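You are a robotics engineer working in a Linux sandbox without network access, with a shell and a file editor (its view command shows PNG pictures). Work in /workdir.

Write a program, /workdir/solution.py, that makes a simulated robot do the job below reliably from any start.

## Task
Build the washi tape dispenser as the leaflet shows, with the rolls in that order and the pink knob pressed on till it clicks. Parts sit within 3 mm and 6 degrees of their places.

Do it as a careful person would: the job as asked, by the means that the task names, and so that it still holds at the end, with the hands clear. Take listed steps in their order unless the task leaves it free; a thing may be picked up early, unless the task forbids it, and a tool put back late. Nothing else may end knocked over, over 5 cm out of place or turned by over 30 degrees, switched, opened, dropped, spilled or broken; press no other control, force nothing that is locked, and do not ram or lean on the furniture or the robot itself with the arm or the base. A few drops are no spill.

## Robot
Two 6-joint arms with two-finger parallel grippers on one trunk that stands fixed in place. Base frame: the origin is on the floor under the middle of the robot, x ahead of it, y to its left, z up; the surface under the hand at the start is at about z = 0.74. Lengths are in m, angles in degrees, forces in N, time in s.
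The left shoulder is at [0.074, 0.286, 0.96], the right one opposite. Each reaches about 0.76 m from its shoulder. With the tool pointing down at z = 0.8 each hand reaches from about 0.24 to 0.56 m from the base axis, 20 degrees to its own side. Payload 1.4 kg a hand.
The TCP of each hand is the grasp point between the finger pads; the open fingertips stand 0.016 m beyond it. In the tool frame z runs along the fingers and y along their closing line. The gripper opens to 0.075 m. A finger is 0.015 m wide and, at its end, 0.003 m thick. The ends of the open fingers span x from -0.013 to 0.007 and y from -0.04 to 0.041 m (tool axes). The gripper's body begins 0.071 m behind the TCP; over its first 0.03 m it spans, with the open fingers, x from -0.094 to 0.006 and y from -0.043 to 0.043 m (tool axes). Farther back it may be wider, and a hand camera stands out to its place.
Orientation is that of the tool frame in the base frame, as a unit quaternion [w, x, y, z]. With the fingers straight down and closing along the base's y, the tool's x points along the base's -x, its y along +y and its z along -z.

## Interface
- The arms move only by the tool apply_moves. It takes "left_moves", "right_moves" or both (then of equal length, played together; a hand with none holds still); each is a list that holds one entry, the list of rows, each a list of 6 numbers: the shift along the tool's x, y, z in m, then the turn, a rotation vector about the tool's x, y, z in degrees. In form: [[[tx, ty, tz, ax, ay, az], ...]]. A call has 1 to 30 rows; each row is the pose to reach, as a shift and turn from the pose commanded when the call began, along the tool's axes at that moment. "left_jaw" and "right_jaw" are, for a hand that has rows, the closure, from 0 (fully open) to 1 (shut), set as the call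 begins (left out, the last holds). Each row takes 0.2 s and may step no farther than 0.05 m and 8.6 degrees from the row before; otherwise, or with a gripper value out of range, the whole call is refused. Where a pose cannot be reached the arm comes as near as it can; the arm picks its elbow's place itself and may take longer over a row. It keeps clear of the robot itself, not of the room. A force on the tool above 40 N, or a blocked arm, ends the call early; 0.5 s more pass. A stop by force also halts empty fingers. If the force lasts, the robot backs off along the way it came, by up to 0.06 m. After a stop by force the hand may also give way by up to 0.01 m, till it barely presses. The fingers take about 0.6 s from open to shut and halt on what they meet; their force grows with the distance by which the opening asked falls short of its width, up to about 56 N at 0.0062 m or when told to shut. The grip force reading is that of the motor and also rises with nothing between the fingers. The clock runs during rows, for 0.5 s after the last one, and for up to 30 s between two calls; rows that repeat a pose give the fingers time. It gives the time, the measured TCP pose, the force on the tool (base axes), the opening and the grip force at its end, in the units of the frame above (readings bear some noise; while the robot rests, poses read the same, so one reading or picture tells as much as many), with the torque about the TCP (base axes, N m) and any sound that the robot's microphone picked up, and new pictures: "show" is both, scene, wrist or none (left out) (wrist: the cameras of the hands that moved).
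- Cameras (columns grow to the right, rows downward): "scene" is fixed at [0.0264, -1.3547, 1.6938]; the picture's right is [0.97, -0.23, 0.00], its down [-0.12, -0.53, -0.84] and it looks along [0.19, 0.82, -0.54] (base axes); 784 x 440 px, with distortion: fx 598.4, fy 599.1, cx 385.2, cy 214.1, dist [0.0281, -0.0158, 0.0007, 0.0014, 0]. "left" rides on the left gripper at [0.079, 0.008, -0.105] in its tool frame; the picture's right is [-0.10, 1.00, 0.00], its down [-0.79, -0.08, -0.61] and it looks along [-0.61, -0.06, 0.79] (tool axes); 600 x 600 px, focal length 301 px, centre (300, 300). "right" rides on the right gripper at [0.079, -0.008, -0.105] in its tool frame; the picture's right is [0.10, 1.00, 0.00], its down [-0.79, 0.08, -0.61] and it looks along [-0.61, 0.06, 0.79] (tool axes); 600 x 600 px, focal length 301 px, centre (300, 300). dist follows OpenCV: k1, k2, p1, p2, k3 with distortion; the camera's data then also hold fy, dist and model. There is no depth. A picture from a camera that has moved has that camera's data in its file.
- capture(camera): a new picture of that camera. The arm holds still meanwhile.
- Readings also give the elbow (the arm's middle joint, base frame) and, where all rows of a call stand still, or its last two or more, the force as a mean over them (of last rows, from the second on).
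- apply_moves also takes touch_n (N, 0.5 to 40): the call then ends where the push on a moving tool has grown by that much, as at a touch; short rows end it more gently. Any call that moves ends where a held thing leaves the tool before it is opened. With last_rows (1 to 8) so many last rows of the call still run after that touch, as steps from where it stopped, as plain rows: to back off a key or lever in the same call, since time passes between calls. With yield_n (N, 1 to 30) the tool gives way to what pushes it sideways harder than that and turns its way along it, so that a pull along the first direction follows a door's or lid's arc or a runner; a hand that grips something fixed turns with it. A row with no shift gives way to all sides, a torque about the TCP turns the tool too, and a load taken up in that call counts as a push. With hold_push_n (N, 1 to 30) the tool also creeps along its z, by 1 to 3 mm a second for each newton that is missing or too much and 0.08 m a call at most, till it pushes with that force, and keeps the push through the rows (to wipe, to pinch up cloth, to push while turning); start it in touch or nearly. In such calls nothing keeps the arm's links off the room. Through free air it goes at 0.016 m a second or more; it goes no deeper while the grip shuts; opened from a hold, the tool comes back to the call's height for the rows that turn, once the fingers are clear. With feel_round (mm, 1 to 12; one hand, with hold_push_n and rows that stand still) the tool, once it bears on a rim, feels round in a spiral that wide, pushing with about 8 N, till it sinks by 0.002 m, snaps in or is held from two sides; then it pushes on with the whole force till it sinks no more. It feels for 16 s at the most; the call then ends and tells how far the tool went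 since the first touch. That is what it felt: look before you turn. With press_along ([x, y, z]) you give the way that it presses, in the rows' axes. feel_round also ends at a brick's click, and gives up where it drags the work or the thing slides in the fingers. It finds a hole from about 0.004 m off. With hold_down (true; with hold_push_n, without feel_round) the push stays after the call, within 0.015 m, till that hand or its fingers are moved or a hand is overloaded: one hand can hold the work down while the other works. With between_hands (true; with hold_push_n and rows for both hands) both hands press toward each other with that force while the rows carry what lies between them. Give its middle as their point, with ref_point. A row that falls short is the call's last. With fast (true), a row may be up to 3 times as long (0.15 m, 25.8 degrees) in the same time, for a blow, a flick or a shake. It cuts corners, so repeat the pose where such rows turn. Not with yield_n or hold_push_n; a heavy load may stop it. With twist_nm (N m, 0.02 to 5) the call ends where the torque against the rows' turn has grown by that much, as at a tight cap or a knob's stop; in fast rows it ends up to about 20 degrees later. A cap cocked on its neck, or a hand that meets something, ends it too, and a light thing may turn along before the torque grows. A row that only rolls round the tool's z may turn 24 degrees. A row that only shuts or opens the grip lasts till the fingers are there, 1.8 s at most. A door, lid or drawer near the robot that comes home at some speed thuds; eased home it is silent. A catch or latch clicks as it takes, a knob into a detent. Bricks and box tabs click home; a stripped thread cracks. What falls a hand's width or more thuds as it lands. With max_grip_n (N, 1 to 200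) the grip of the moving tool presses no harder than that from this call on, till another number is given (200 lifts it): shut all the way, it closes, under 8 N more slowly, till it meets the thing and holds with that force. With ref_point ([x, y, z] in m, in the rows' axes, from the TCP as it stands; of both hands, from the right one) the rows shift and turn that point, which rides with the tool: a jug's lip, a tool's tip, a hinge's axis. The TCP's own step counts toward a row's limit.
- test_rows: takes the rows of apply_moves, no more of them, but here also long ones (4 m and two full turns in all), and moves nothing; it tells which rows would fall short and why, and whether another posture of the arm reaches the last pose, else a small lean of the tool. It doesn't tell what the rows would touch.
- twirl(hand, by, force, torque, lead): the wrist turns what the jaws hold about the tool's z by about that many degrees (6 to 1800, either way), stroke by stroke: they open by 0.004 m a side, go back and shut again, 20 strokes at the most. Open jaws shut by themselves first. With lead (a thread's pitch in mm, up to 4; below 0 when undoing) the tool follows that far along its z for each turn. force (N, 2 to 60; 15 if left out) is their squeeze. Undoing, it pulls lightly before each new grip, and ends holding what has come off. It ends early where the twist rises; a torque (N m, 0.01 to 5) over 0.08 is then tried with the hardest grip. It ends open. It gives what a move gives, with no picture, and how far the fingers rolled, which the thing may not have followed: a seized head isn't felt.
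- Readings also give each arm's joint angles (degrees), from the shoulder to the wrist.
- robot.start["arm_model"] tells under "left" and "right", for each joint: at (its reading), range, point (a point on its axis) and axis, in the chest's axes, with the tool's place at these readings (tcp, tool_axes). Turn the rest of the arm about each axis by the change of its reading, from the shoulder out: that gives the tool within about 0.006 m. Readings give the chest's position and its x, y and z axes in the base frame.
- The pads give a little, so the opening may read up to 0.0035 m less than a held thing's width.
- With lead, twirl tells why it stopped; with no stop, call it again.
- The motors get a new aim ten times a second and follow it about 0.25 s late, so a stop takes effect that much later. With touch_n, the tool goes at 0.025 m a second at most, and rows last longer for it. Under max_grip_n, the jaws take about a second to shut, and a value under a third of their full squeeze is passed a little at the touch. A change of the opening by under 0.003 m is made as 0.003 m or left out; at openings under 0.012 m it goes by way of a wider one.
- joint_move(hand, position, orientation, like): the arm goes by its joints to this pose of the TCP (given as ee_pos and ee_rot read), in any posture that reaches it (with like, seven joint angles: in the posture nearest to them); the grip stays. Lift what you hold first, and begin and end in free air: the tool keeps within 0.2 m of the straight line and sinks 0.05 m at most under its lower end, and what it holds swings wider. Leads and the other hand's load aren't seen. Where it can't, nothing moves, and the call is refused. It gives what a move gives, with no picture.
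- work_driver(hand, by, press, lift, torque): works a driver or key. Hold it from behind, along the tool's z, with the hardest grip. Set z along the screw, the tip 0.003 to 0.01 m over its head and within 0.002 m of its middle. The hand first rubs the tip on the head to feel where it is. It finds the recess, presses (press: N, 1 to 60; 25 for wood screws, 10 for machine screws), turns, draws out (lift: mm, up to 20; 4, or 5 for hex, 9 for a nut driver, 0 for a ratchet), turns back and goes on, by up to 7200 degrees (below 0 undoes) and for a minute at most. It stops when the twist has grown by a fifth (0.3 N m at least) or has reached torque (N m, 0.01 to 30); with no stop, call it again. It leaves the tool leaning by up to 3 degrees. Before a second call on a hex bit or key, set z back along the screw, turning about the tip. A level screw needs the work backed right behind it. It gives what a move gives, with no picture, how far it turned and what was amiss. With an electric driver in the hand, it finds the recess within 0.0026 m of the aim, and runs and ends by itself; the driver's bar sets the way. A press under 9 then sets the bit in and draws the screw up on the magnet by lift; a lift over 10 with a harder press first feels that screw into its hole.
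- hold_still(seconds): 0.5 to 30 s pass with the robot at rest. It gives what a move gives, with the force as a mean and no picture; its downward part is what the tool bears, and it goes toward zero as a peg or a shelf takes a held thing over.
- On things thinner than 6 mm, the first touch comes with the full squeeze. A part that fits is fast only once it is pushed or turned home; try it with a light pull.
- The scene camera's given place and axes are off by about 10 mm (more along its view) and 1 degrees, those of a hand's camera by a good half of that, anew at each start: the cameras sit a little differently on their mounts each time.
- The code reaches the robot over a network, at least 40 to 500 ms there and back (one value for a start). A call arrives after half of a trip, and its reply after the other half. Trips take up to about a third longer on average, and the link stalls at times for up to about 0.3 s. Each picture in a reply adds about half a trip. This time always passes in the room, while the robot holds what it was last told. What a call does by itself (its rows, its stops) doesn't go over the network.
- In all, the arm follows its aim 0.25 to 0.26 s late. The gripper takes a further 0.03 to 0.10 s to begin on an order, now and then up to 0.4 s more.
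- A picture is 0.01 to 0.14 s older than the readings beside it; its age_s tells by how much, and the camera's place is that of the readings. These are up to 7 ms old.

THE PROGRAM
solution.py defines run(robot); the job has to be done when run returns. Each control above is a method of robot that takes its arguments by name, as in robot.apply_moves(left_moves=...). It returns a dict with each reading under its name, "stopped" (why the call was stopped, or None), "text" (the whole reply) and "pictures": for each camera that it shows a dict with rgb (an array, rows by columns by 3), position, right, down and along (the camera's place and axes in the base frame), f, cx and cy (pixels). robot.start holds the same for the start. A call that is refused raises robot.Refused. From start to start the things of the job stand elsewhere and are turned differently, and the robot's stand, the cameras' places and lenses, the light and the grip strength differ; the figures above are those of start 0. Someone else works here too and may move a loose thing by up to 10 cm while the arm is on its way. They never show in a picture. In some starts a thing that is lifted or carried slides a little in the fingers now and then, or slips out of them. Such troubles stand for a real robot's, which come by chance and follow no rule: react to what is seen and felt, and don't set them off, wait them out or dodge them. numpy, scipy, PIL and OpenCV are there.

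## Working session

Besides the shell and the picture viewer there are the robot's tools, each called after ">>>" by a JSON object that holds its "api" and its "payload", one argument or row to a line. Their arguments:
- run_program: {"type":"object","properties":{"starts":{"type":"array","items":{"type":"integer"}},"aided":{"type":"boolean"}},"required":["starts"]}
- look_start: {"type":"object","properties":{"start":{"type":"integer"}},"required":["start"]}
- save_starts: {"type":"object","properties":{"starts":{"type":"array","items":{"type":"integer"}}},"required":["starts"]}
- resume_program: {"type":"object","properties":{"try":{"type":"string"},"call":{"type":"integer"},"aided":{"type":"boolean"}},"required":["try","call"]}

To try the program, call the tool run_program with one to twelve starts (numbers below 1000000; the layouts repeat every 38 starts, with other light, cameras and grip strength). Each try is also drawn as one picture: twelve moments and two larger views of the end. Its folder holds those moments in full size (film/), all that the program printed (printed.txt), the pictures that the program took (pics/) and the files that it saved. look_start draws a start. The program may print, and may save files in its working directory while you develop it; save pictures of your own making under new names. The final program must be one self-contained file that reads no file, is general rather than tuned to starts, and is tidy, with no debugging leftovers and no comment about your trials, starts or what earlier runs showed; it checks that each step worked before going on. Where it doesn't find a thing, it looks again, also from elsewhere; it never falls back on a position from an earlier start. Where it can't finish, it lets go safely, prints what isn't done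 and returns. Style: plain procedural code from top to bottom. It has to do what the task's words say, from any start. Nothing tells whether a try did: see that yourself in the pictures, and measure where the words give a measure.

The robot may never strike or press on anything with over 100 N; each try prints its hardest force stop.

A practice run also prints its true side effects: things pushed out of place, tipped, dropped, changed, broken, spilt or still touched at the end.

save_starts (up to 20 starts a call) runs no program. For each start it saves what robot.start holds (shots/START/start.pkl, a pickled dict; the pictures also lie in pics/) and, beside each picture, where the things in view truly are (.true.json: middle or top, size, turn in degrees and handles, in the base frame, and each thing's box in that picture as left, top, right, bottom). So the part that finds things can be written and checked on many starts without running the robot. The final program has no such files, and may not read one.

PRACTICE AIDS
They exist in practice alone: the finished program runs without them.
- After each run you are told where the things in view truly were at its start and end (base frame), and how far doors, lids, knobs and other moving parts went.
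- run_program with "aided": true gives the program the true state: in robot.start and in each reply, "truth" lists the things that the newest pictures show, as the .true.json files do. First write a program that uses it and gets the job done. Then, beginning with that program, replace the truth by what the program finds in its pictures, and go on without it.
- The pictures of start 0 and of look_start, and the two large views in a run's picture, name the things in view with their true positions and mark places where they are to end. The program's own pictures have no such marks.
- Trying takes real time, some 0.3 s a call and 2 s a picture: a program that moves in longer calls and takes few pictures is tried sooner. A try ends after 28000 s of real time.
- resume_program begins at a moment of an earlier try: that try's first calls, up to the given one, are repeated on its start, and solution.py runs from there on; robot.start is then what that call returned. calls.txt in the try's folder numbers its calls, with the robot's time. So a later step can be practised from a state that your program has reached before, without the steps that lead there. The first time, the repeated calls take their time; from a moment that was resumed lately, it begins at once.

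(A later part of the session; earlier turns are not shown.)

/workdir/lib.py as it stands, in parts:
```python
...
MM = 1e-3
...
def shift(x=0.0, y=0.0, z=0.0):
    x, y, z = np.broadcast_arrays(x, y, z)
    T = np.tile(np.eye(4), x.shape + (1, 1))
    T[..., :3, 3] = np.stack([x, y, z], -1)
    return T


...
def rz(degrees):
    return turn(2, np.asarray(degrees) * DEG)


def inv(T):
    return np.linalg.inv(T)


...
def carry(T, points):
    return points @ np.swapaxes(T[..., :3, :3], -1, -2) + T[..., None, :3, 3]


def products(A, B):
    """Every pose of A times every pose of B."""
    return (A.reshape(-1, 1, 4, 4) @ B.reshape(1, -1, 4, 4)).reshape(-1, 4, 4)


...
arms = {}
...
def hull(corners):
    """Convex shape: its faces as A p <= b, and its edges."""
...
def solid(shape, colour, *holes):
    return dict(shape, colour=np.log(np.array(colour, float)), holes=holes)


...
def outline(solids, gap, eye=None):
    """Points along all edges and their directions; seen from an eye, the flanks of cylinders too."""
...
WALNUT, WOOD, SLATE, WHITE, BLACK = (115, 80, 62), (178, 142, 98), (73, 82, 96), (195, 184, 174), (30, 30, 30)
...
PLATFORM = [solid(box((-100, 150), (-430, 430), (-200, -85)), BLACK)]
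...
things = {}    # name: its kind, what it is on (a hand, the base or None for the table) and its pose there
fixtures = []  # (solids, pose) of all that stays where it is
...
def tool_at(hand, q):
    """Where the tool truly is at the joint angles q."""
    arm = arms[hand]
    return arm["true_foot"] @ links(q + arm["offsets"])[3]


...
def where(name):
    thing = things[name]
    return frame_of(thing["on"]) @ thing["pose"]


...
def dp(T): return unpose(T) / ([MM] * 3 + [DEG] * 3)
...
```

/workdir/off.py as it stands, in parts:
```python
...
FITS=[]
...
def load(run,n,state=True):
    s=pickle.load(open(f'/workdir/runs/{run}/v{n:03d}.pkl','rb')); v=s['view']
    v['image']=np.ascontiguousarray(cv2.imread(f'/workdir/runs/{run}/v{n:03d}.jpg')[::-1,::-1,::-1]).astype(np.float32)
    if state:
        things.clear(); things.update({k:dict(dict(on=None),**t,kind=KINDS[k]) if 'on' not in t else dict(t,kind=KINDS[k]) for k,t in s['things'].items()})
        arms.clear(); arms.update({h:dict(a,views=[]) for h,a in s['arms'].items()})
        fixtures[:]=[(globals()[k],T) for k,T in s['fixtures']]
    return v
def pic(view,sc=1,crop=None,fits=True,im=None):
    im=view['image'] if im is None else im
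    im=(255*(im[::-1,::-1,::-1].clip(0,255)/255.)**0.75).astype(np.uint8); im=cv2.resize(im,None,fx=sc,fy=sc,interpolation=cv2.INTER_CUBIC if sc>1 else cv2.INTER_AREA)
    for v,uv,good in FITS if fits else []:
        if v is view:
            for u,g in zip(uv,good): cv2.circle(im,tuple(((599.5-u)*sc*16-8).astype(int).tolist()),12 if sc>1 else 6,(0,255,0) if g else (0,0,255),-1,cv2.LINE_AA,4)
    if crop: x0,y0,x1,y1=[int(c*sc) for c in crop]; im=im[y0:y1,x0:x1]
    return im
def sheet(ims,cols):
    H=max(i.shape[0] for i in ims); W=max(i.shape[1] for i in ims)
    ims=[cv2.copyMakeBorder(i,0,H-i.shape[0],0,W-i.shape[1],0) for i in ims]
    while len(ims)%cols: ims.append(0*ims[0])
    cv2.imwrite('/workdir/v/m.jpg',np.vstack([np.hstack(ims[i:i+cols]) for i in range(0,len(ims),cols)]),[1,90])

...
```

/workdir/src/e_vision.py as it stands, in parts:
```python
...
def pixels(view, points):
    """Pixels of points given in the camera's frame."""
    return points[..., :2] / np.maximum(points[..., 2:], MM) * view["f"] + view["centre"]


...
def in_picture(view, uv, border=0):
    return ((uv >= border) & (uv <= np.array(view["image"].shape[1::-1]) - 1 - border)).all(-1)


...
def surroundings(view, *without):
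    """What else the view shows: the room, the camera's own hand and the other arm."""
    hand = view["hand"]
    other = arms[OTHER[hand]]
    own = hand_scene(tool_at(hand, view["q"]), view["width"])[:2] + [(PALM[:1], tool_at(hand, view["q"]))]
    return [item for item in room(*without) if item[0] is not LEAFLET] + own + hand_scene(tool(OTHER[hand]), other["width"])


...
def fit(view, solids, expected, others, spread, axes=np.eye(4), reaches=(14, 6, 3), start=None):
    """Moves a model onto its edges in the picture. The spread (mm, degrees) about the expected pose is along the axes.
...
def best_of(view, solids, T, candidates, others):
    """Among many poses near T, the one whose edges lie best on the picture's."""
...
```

```bash
cd /workdir && python3 - <<'E'
exec(open('off.py').read())
ims=[]
for n in range(0,22):
    v=load('028_start6',n)
    uv=pixels(v,carry(inv(v['camera']),np.array([[.192,.006,.747]])))[0]
    if in_picture(v,uv,20): ims.append(pic(v,1)); print(n,v['hand'],uv)
sheet(ims[:4],2); print(things['bar']['pose'] is not None and dp(where('bar')))
E
```

```text
7 left [255.03 102.34]
9 left [ 25.03 129.82]
15 right [558.62  69.4 ]
16 right [554.63 237.7 ]
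17 right [407.51 121.99]
[182.01   4.19 747.47   0.42  88.37  -1.69]
```

View /workdir/v/m.jpg

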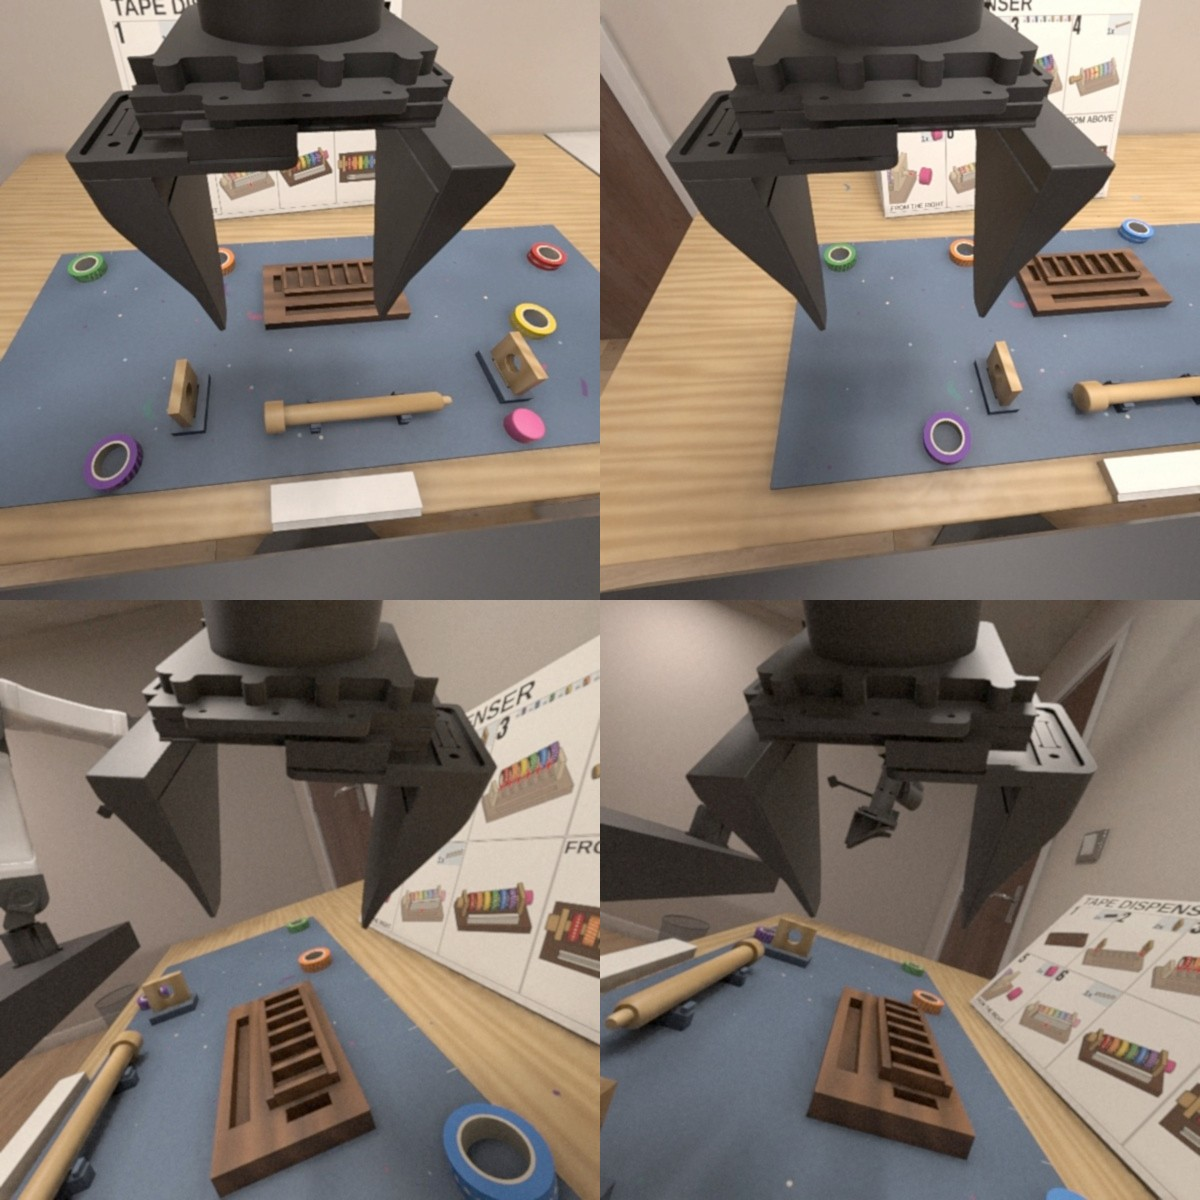

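```bash
cd /workdir && python3 - <<'E'
exec(open('off.py').read())
ims=[]
PL=[solid(hull([(x+d, y, z) for y in (-210, 210) for x, z in ((0, 0), (134, 265)) for d in (0,4)]), WHITE)]
load('028_start6',21)
B=where('base')
for n in (7,9,15,16):
    v=load('028_start6',n,False); v['camera']=tool_at(v['hand'],v['q'])@arms[v['hand']]['mount']
    pts=carry(fixtures[0][1],outline(PLATFORM,5*MM)[0]); c=carry(inv(v['camera']),pts); c=c[c[:,2]>.03]
    FITS.append((v,pixels(v,c).clip(-99,999),np.ones(len(c),bool)))
    t=time.time()
    others=surroundings(v); nom=B@shift(.155,0,-.006)
    cand=B@products(shift(*np.meshgrid(np.arange(.11,.2,.004),np.arange(-.16,.161,.008)),-.006),rz(np.arange(-8,9,2)))
    T=best_of(v,PL,nom,cand,others); T,s=fit(v,PL,T,others,(10,10,1,.5,3,3),reaches=(8,5,3)); print(n,s,dp(inv(B)@T),time.time()-t)
    ims.append(pic(v,1))
sheet(ims,2)
E
```

```text
7 0.075 [195.21   8.23  -5.93  -0.06  -0.12   5.51] 0.056867122650146484
9 0.4125 [190.2   67.54  -5.17  -0.81   2.66   2.18] 0.07268857955932617
15 0.21511627906976744 [195.46  56.03  -6.01   0.04   0.55   2.79] 0.0637814998626709
16 0.2620967741935484 [193.73  63.46  -6.08   0.14   1.     4.34] 0.08608484268188477
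```

View /workdir/v/m.jpg

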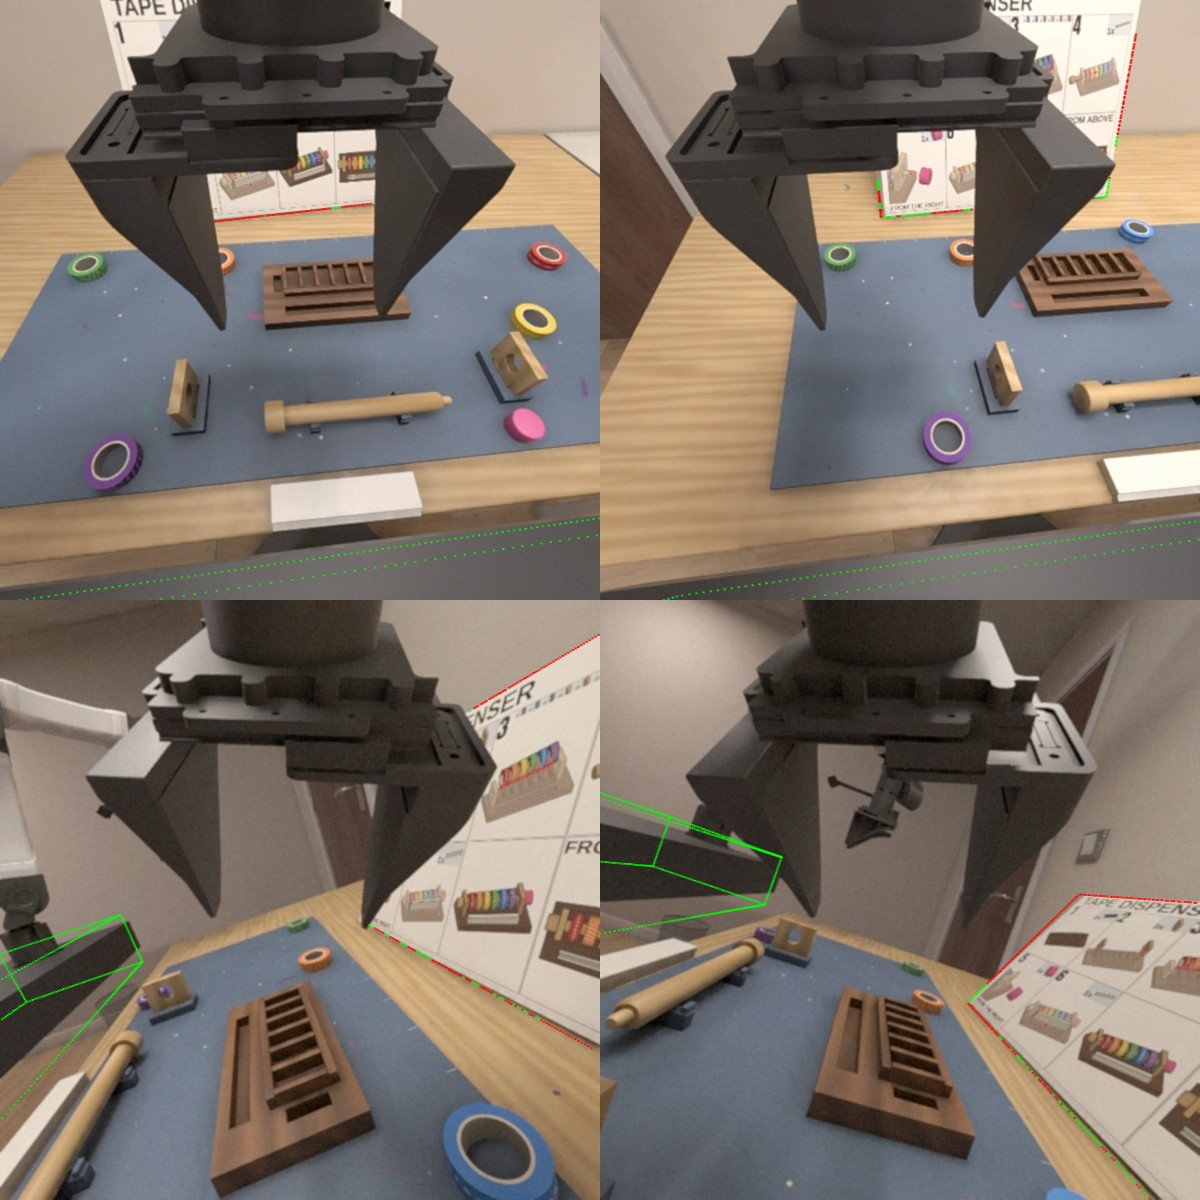

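```bash
cd /workdir && wc -l src/*.py && cat src/a_math.py src/b_shapes.py src/c_parts.py
```

```text
  106 src/a_math.py
  135 src/b_shapes.py
   98 src/c_parts.py
  274 src/d_world.py
  228 src/e_vision.py
  208 src/f_survey.py
   99 src/g_plan.py
  438 src/h_hands.py
   39 src/z_debug.py
 1625 total
"""Builds the washi tape dispenser: cheeks, rolls, dowel, knob and tear bar, in the leaflet's order."""
import cv2
import numpy as np
from scipy.optimize import least_squares
from scipy.spatial import ConvexHull
from scipy.spatial.transform import Rotation

MM = 1e-3
DEG = np.pi / 180
HANDS = ("left", "right")
SIDE = {"left": 1, "right": -1}
OTHER = {"left": "right", "right": "left"}


# ---------------------------------------------------------------- poses (4 x 4, also in stacks)

def shift(x=0.0, y=0.0, z=0.0):
    x, y, z = np.broadcast_arrays(x, y, z)
    T = np.tile(np.eye(4), x.shape + (1, 1))
    T[..., :3, 3] = np.stack([x, y, z], -1)
    return T


def turn(axis, angle):
    i, j = (axis + 1) % 3, (axis + 2) % 3
    T = np.tile(np.eye(4), np.shape(angle) + (1, 1))
    T[..., i, i] = T[..., j, j] = np.cos(angle)
    T[..., j, i] = np.sin(angle)
    T[..., i, j] = -np.sin(angle)
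    return T


def rx(degrees):
    return turn(0, np.asarray(degrees) * DEG)


def ry(degrees):
    return turn(1, np.asarray(degrees) * DEG)


def rz(degrees):
    return turn(2, np.asarray(degrees) * DEG)


def inv(T):
    return np.linalg.inv(T)


def pose(x):
    """Pose from a shift and a rotation vector."""
    T = shift(*x[:3])
    T[:3, :3] = Rotation.from_rotvec(x[3:]).as_matrix()
    return T


def unpose(T):
    return np.concatenate([T[..., :3, 3], Rotation.from_matrix(T[..., :3, :3]).as_rotvec()], -1)


def carry(T, points):
    return points @ np.swapaxes(T[..., :3, :3], -1, -2) + T[..., None, :3, 3]


def products(A, B):
    """Every pose of A times every pose of B."""
    return (A.reshape(-1, 1, 4, 4) @ B.reshape(1, -1, 4, 4)).reshape(-1, 4, 4)


def between(A, B, n):
    """n poses on the straight way from A to B, B being the last."""
    x = unpose(inv(A) @ B)
    return np.array([A @ pose(x * k / n) for k in range(1, n + 1)])


# ---------------------------------------------------------------- arms

UPPER_ARM, FOREARM, ELBOW_BEND = 0.264, 0.25224, 13.76 * DEG
SHOULDER_OUT, WRIST_LINK, TCP_FROM_WRIST = 0.02, 0.074, np.array([0.044, 0, 0.1663])
LOW = np.array([-140, -88, 22, -88, -88, -118]) * DEG
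HIGH = np.array([140, 118, 175, 88, 88, 118]) * DEG
DOWN = ry(180)

arms = {}


def links(q):
    """Elbow, forearm's end, wrist and tool for joint angles q, seen from the arm's foot."""
    q = np.moveaxis(q, -1, 0)
    elbow = turn(2, q[0]) @ shift(SHOULDER_OUT) @ turn(1, q[1]) @ shift(z=UPPER_ARM)
    forearm = elbow @ turn(1, q[2] - ELBOW_BEND) @ shift(z=FOREARM)
    wrist = forearm @ turn(1, q[3] + ELBOW_BEND) @ shift(z=WRIST_LINK) @ DOWN
    return elbow, forearm, wrist, wrist @ turn(0, q[4]) @ turn(2, q[5]) @ DOWN @ shift(*TCP_FROM_WRIST)


def angles(T):
    """Joint angles that put the tool at T, seen from the arm's foot."""
    w = T[..., :3, 3] - T[..., :3, :3] @ TCP_FROM_WRIST
    swing = np.arctan2(w[..., 1], w[..., 0])
    R = turn(2, -swing) @ T @ DOWN
    pitch = np.arctan2(R[..., 0, 2], R[..., 2, 2])
    out = np.hypot(w[..., 0], w[..., 1]) - SHOULDER_OUT + WRIST_LINK * np.sin(pitch)
    up = w[..., 2] + WRIST_LINK * np.cos(pitch)
    bend = np.arccos(np.clip((out**2 + up**2 - UPPER_ARM**2 - FOREARM**2) / (2 * UPPER_ARM * FOREARM), -1, 1))
    lift = np.arctan2(out, up) - np.arctan2(FOREARM * np.sin(bend), UPPER_ARM + FOREARM * np.cos(bend))
    return np.stack([swing, lift, bend + ELBOW_BEND, pitch + np.pi - lift - bend - ELBOW_BEND,
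                     np.arcsin(np.clip(-R[..., 1, 2], -1, 1)), np.arctan2(R[..., 1, 0], R[..., 1, 1])], -1)


# ---------------------------------------------------------------- shapes (given in mm, kept in m)

def hull(corners):
    """Convex shape: its faces as A p <= b, and its edges."""
    corners = np.array(corners, float) * MM
    found = ConvexHull(corners)
    planes, lines = found.equations, []
    for i, (triangle, neighbours) in enumerate(zip(found.simplices, found.neighbors)):
        for k, j in enumerate(neighbours):
            if j > i and planes[i, :3] @ planes[j, :3] < 0.999:
                lines.append(corners[np.delete(triangle, k)])
    planes = np.unique(planes.round(7), axis=0)
    middle = corners.mean(0)
    return dict(A=planes[:, :3], b=-planes[:, 3], lines=np.array(lines), rims=(), origin=np.zeros(3), corners=corners,
                middle=middle, radius=np.linalg.norm(corners - middle, axis=1).max())


def box(xs, ys, zs):
    return hull([(x, y, z) for x in xs for y in ys for z in zs])


def drum(radius, y0, y1, taper=0.0):
    """Cylinder about the y axis; its radius at y0 is less by the taper."""
    rims = np.array([(radius - taper, y0), (radius, y1)])
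    shape = hull([(r * np.cos(t), y, r * np.sin(t)) for t in np.arange(24) * 15 * DEG for r, y in rims])
    return dict(shape, lines=np.zeros((0, 2, 3)), rims=rims * MM, corners=shape["corners"][np.arange(48) % 4 < 2])


def solid(shape, colour, *holes):
    return dict(shape, colour=np.log(np.array(colour, float)), holes=holes)


def moved(shape, by):
    return dict(shape, b=shape["b"] + shape["A"] @ by, holes=[moved(hole, by) for hole in shape.get("holes", ())],
                **{key: shape[key] + by for key in ("lines", "origin", "corners", "middle")})


def outline(solids, gap, eye=None):
    """Points along all edges and their directions; seen from an eye, the flanks of cylinders too."""
    lines, points, tangents = [], [], []
    for body in solids:
        for shape in (body, *body["holes"]):
            lines += list(shape["lines"])
            for r, y in shape["rims"]:
                t = np.linspace(0, 2 * np.pi, int(2 * np.pi * r / gap) + 4, endpoint=False)
                points.append(shape["origin"] + np.c_[r * np.cos(t), 0 * t + y, r * np.sin(t)])
                tangents.append(np.c_[-np.sin(t), 0 * t, np.cos(t)])
        if eye is not None and len(body["rims"]):
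            x, _, z = eye - body["origin"]
            for t in np.arctan2(z, x) + np.array([1, -1]) * np.arccos(min(1, body["rims"][1, 0] / np.hypot(x, z))):
                lines.append(body["origin"] + [[r * np.cos(t), y, r * np.sin(t)] for r, y in body["rims"]])
    for a, b in lines:
        length = np.linalg.norm(b - a)
        n = max(1, int(length / gap))
        points.append(a + np.outer(np.arange(n) + 0.5, b - a) / n)
        tangents.append(np.tile((b - a) / length, (n, 1)))
    return np.vstack(points), np.vstack(tangents)


def skin(solids, gap):
    """Points that stand for some solids in collision checks."""
    return np.vstack([outline(solids, gap)[0]] + [body["corners"] for body in solids])


def outside(shape, points):
    return (points @ shape["A"].T - shape["b"]).max(-1)


def passage(shape, eye, rays, grow=0.0):
    """Where rays enter and leave a convex shape, and by which faces."""
    slope = rays @ shape["A"].T
    slope[abs(slope) < 1e-9] = 1e-9
    t = (shape["b"] + grow - shape["A"] @ eye) / slope
    enter, leave = np.where(slope < 0, t, -np.inf), np.where(slope > 0, t, np.inf)
    return enter.max(1), leave.min(1), enter.argmax(1), leave.argmin(1)


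def cast(scene, eye, rays):
    """Depth, log colour and index of what rays meet in a scene, which is a list of (solids, pose)."""
    depth, owner = np.full(len(rays), np.inf), np.full(len(rays), -1)
    colour = np.tile(np.log(WOOD), (len(rays), 1))
    for index, (solids, T) in enumerate(scene):
        R = T[:3, :3]
        start, ways = R.T @ (eye - T[:3, 3]), rays @ R
        for body in solids:
            to = body["middle"] - start
            i = np.flatnonzero(to @ to - (ways @ to) ** 2 < body["radius"] ** 2)
            if not len(i):
                continue
            t, leave, face, _ = passage(body, start, ways[i])
            normal = body["A"][face]
            for hole in body["holes"]:
                t0, t1, _, face = passage(hole, start, ways[i], 1e-6)
                through = (t0 <= t) & (t < t1)
                t, normal = np.where(through, t1, t), np.where(through[:, None], -hole["A"][face], normal)
            hit = (t > 0) & (t < leave) & (t < depth[i])
            light = np.interp(normal[hit] @ R[2], [-1, 0, 1], [0.35, 0.48, 1]) if body["colour"].max() > 4 else 1
            depth[i[hit]], owner[i[hit]] = t[hit], index
            colour[i[hit]] = body["colour"] + np.log(light)[..., None]
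    return depth, colour, owner


# ---------------------------------------------------------------- the hand and the room

WALNUT, WOOD, SLATE, WHITE, BLACK = (115, 80, 62), (178, 142, 98), (73, 82, 96), (195, 184, 174), (30, 30, 30)
FULL_OPENING = 0.075

FINGER_CUTS = [[(-6.8, 0.1, 16), (4.7, 0.1, 16), (5.3, 2.7, 16), (-6.8, 2.7, 16)],
               [(-29.9, 0.7, -11), (5.0, 0.1, -11), (5.3, 7.5, -11), (-29.9, 5, -11)],
               [(-46.6, 2.1, -29), (5.2, 0.1, -45), (5.5, 21.5, -45), (-46.6, 12, -29)],
               [(-95, 2, -52), (-95, 2, -64), (5.2, 0.1, -64), (5.5, 26, -64), (-95, 22, -64)]]
FINGERS = {s: [solid(hull(np.array(a + b) * [1, s, 1]), BLACK) for a, b in zip(FINGER_CUTS, FINGER_CUTS[1:])]
           for s in (1, -1)}
PALM = [solid(box((-95, 9), (-46, 46), (-101, -63)), BLACK), solid(box((-74, -14), (-30, 30), (-196, -101)), BLACK),
        solid(box((0, 70), (-14, 14), (-112, -92)), BLACK), solid(box((68, 94), (-20, 20), (-126, -100)), BLACK)]
WRIST = [solid(box((-90, 40), (-32, 32), (-32, 105)), BLACK)]
ARM_LINK = [solid(box((-70, 30), (-32, 32), (-270, 30)), WHITE)]
FINGER_SKIN = {s: np.vstack([skin(FINGERS[s][:2], 7 * MM), skin(FINGERS[s][2:], 20 * MM)]) for s in (1, -1)}
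PALM_SKIN, WRIST_SKIN, LINK_SKIN = skin(PALM, 20 * MM), skin(WRIST, 35 * MM), skin(ARM_LINK, 50 * MM)

PLATFORM = [solid(box((-100, 150), (-430, 430), (-200, -85)), BLACK)]
TABLE = [solid(box((-450, 600), (-800, 800), (-100, -10)), WOOD)]
BOARD = [solid(box((-211, 119), (-400, 400), (-10, -4)), SLATE)]
LEAFLET = [solid(hull([(x, y, z) for y in (-500, 500) for x, z in ((140, -6), (320, 270), (400, 270), (400, -6))]), WHITE)]
BOARD_TOP, BOARD_THICKNESS = 0.746, 6 * MM


def hand_scene(tool, width):
    return [(FINGERS[s], tool @ shift(y=s * width / 2)) for s in (1, -1)] + [(PALM, tool)]


def hand_skin(width):
    return np.vstack([FINGER_SKIN[s] + [0, s * width / 2, 0] for s in (1, -1)] + [PALM_SKIN])


# ---------------------------------------------------------------- the parts
# Each has its own frame, with the axes that it has in the finished dispenser: x ahead, y left, z up.

ROLL_COLOURS = dict(red=(150, 41, 38), orange=(190, 95, 39), yellow=(186, 152, 44),
                    green=(60, 109, 53), blue=(60, 97, 152), purple=(92, 54, 117))
PINK = (180, 71, 113)
AXLE_X, AXLE_Z, POCKET_PITCH, CHEEK_Y, SLOT_X, FLOOR_Z = 14.1 * MM, 38.4 * MM, 21 * MM, 73 * MM, -33.05 * MM, 3.8 * MM
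SPINS = ry(np.arange(0, 360, 15))
UP = (0, 0, 0.035)


def grasp(frame, width, depth, cost, final=True):
    """Tool pose with the fingertips reaching depth past the frame's origin. Only a final grasp suits the part's goal."""
    return dict(tool=frame @ shift(0.5 * MM, 0, (depth - 16) * MM), width=width * MM, cost=cost, final=final)


def grasps_across(diameter, tip_y, tilts, final=()):
    """Grasps of a drum across its diameter from its -y end; the lowest fingertip corner stays short of tip_y."""
    found = []
    for tilt in tilts:
        corner = 3 * np.cos(tilt * DEG) + 6 * abs(np.sin(tilt * DEG))
        frame = shift(y=(tip_y - corner) * MM) @ rx(-90) @ ry(-tilt)
        found.append(grasp(frame, diameter, 3, abs(tilt - 10) / 60, tilt in final))
    return found


def kind(solids, colour, rests, yaws, **more):
    """All that is known of a kind of part.

    rests, yaws: how it may lie about. stands: how it may be set down for a new grasp. approach: where it comes to
    its goal from. tenon: the axis along its foot, half the foot's length, the foot's z, its depth and its tilt at entry.
    """
    points = skin(solids, 8 * MM)
    inner = np.random.default_rng(0).uniform(points.min(0), points.max(0), (3000, 3))
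    within = [np.all([outside(body, inner) < -1.2 * MM] + [outside(hole, inner) > 2 * MM for hole in body["holes"]], 0)
              for body in solids]
    return dict(solids=solids, colour=colour, rests=rests, yaws=yaws, skin=points, inner=inner[np.any(within, 0)][:240],
                hollow=colour in ROLL_COLOURS.values(), approach=UP, hands=HANDS) | more


BASE = kind(
    [solid(box((-50, 50), (-92, 92), (0, 15.8)), WALNUT, box((-40.4, -25.7), (-65.4, 65.4), (3.8, 15.8)),
           *[box((-1.3, 29.5), (y - 5.35, y + 5.35), (3.8, 15.8)) for y in (-73, 73)])]
    + [solid(box(xs, (-64.8, 64.8), (15.8, 25)), WALNUT) for xs in ((-11.7, -5.7), (33.9, 39.9))]
    + [solid(box((-5.7, 33.9), (y - 2, y + 2), (15.8, 27.3)), WALNUT) for y in range(-63, 64, 21)],
    WALNUT, [shift()], [np.arange(-10, 11, 5)])

CHEEK = kind(
    [solid(box((-26, 26), (-5, 5), (-22.5, 19.5)), WOOD, drum(10.5, -5, 5)),
     solid(box((-15, 15), (-5, 5), (-33.5, -22.5)), WOOD)],
    WOOD, [shift(z=34 * MM), shift(z=5 * MM) @ rx(90)], [np.arange(0, 180, 10), np.arange(0, 360, 15)],
    symmetries=rz([0, 180]), squeeze=45, tenon=(0, 15 * MM, -33.5 * MM, 11 * MM, 9),
    grasps=[grasp(shift(x=-12 * MM * np.sin(t * DEG), z=10 * MM) @ ry(-t) @ DOWN, 10, 8, abs(t - 20) / 60) for t in (-15, 0, 12, 22, 32, 40)]
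    + [grasp(shift(y=-2 * s * MM, z=-4 * MM) @ rx(-90 * s) @ rz(90) @ ry(-t), 52, 3 - abs(t) / 12, 1, False)
       for s in (1, -1) for t in (-35, 0, 30, 45, 54)],
    stands=[(shift(z=5 * MM) @ rx(90), range(0, 360, 45)), (shift(z=33.5 * MM), range(0, 180, 30))])

ROLLS = {name: kind(
    [solid(drum(22.5, -7.5, 7.5), colour, drum(16.1, -7.5, 7.5)), solid(drum(16.1, -7.5, 7.5), WHITE, drum(14.4, -7.5, 7.5))],
    colour, [shift(z=7.5 * MM) @ rx(-90), shift(z=22.5 * MM)], [[0], np.arange(0, 180, 15)],
    symmetries=products(SPINS, rz([0, 180])), squeeze=20, tenon=(0, 0, -22.5 * MM, 11.5 * MM, 0),
    grasps=grasps_across(45, 4.5, (-35, -15, 0, 15, 30, 40, 45, 50, 54)) + [grasp(shift(z=22.5 * MM) @ DOWN, 15, 9, 0)],
    stands=[(shift(z=7.5 * MM) @ rx(-90), [0]), (shift(z=22.5 * MM), range(0, 180, 30))])
    for name, colour in ROLL_COLOURS.items()}

DOWEL = kind(
    [solid(drum(*size), WOOD) for size in ((14.3, 75, 92.5), (9.8, -77, 75), (9.8, -81.3, -77, 2), (4.2, -90.5, -81.3), (4.2, -92.5, -90.5, 0.9))],
    WOOD, [shift(z=21 * MM), shift(z=12 * MM) @ rx(1.5)], [np.arange(0, 360, 4)] * 2,
    symmetries=SPINS, squeeze=56, approach=(0, 0.18, 0), hands=["left"],
    grasps=[grasp(shift(y=y * MM) @ rx(-t) @ rz(-90) @ DOWN, 28.6, 5, abs(t - 33) / 10) for t, y in ((25, 91), (33, 89), (42, 88))],
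    stands=[(shift(z=12 * MM) @ rx(1.5), range(0, 360, 45))])

KNOB = kind(
    [solid(drum(14.25, -8.75, 8.75), PINK)],
    PINK, [shift(z=8.75 * MM) @ rx(-90), shift(z=14.25 * MM)], [[0], np.arange(0, 180, 15)],
    symmetries=SPINS, squeeze=56, approach=(0, -0.03, 0), hands=["right"],
    grasps=grasps_across(28.5, 5, (-35, -15, 0, 15, 30, 40, 45, 50, 54), (40, 45, 50, 54)),
    stands=[(shift(z=8.75 * MM) @ rx(-90), [0])])

BAR = kind(
    [solid(box((-7, 7), (-65, 65), (-14, 14)), WHITE), solid(hull([(x, y, z) for y in (-65, 65) for x, z in ((-2.9, 14), (2.9, 14), (0, 19.5))]), WHITE)],
    WHITE, [shift(z=14 * MM), shift(z=7 * MM) @ ry(90)], [np.arange(0, 180, 5), np.arange(0, 360, 5)],
    symmetries=rz([0, 180]), squeeze=45, tenon=(1, 65 * MM, -14 * MM, 12 * MM, 4),
    grasps=[grasp(shift(y=y * MM, z=9 * MM) @ rx(-t) @ rz(-90) @ DOWN, 14, 5, abs(y) / 50 + abs(t) / 60)
            for y in (-55, -30, 0, 30, 55) for t in (-30, -15, 0, 15, 30, 45)]
    + [grasp(shift(-1 * MM, y * MM, 2.7 * MM) @ ry(90) @ rz(90 * s) @ ry(-t), 33.5, 5, 1, False)
       for y in (-40, 40) for s in (1, -1) for t in (-20, 0, 20, 40)],
    stands=[(shift(z=14 * MM), range(0, 180, 30)), (shift(z=7 * MM) @ ry(90), range(0, 360, 60)), (shift(z=65 * MM) @ rx(90), range(0, 360, 45))])

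GOALS = {"left cheek": shift(AXLE_X, CHEEK_Y, AXLE_Z), "right cheek": shift(AXLE_X, -CHEEK_Y, AXLE_Z),
         **{name: shift(AXLE_X, (2.5 - k) * POCKET_PITCH, AXLE_Z) for k, name in enumerate(ROLLS)},
         "dowel": shift(AXLE_X, 3 * MM, AXLE_Z), "knob": shift(AXLE_X, -87.1 * MM, AXLE_Z), "bar": shift(SLOT_X, 0, 17.8 * MM)}

AXLE_WAY = [solid(box((-12, 40), (-150, 310), (20, 80)), BLACK)]
CHEEK_HOLDER = [solid(box((-30, 30), (-15, 15), (-34.5, -22.5)), (60, 68, 80))]
DOWEL_RESTS = [solid(box((-16, 16), (y - 6, y + 6), (-21, -6)), (50, 56, 66)) for y in (-50, 50)]
```

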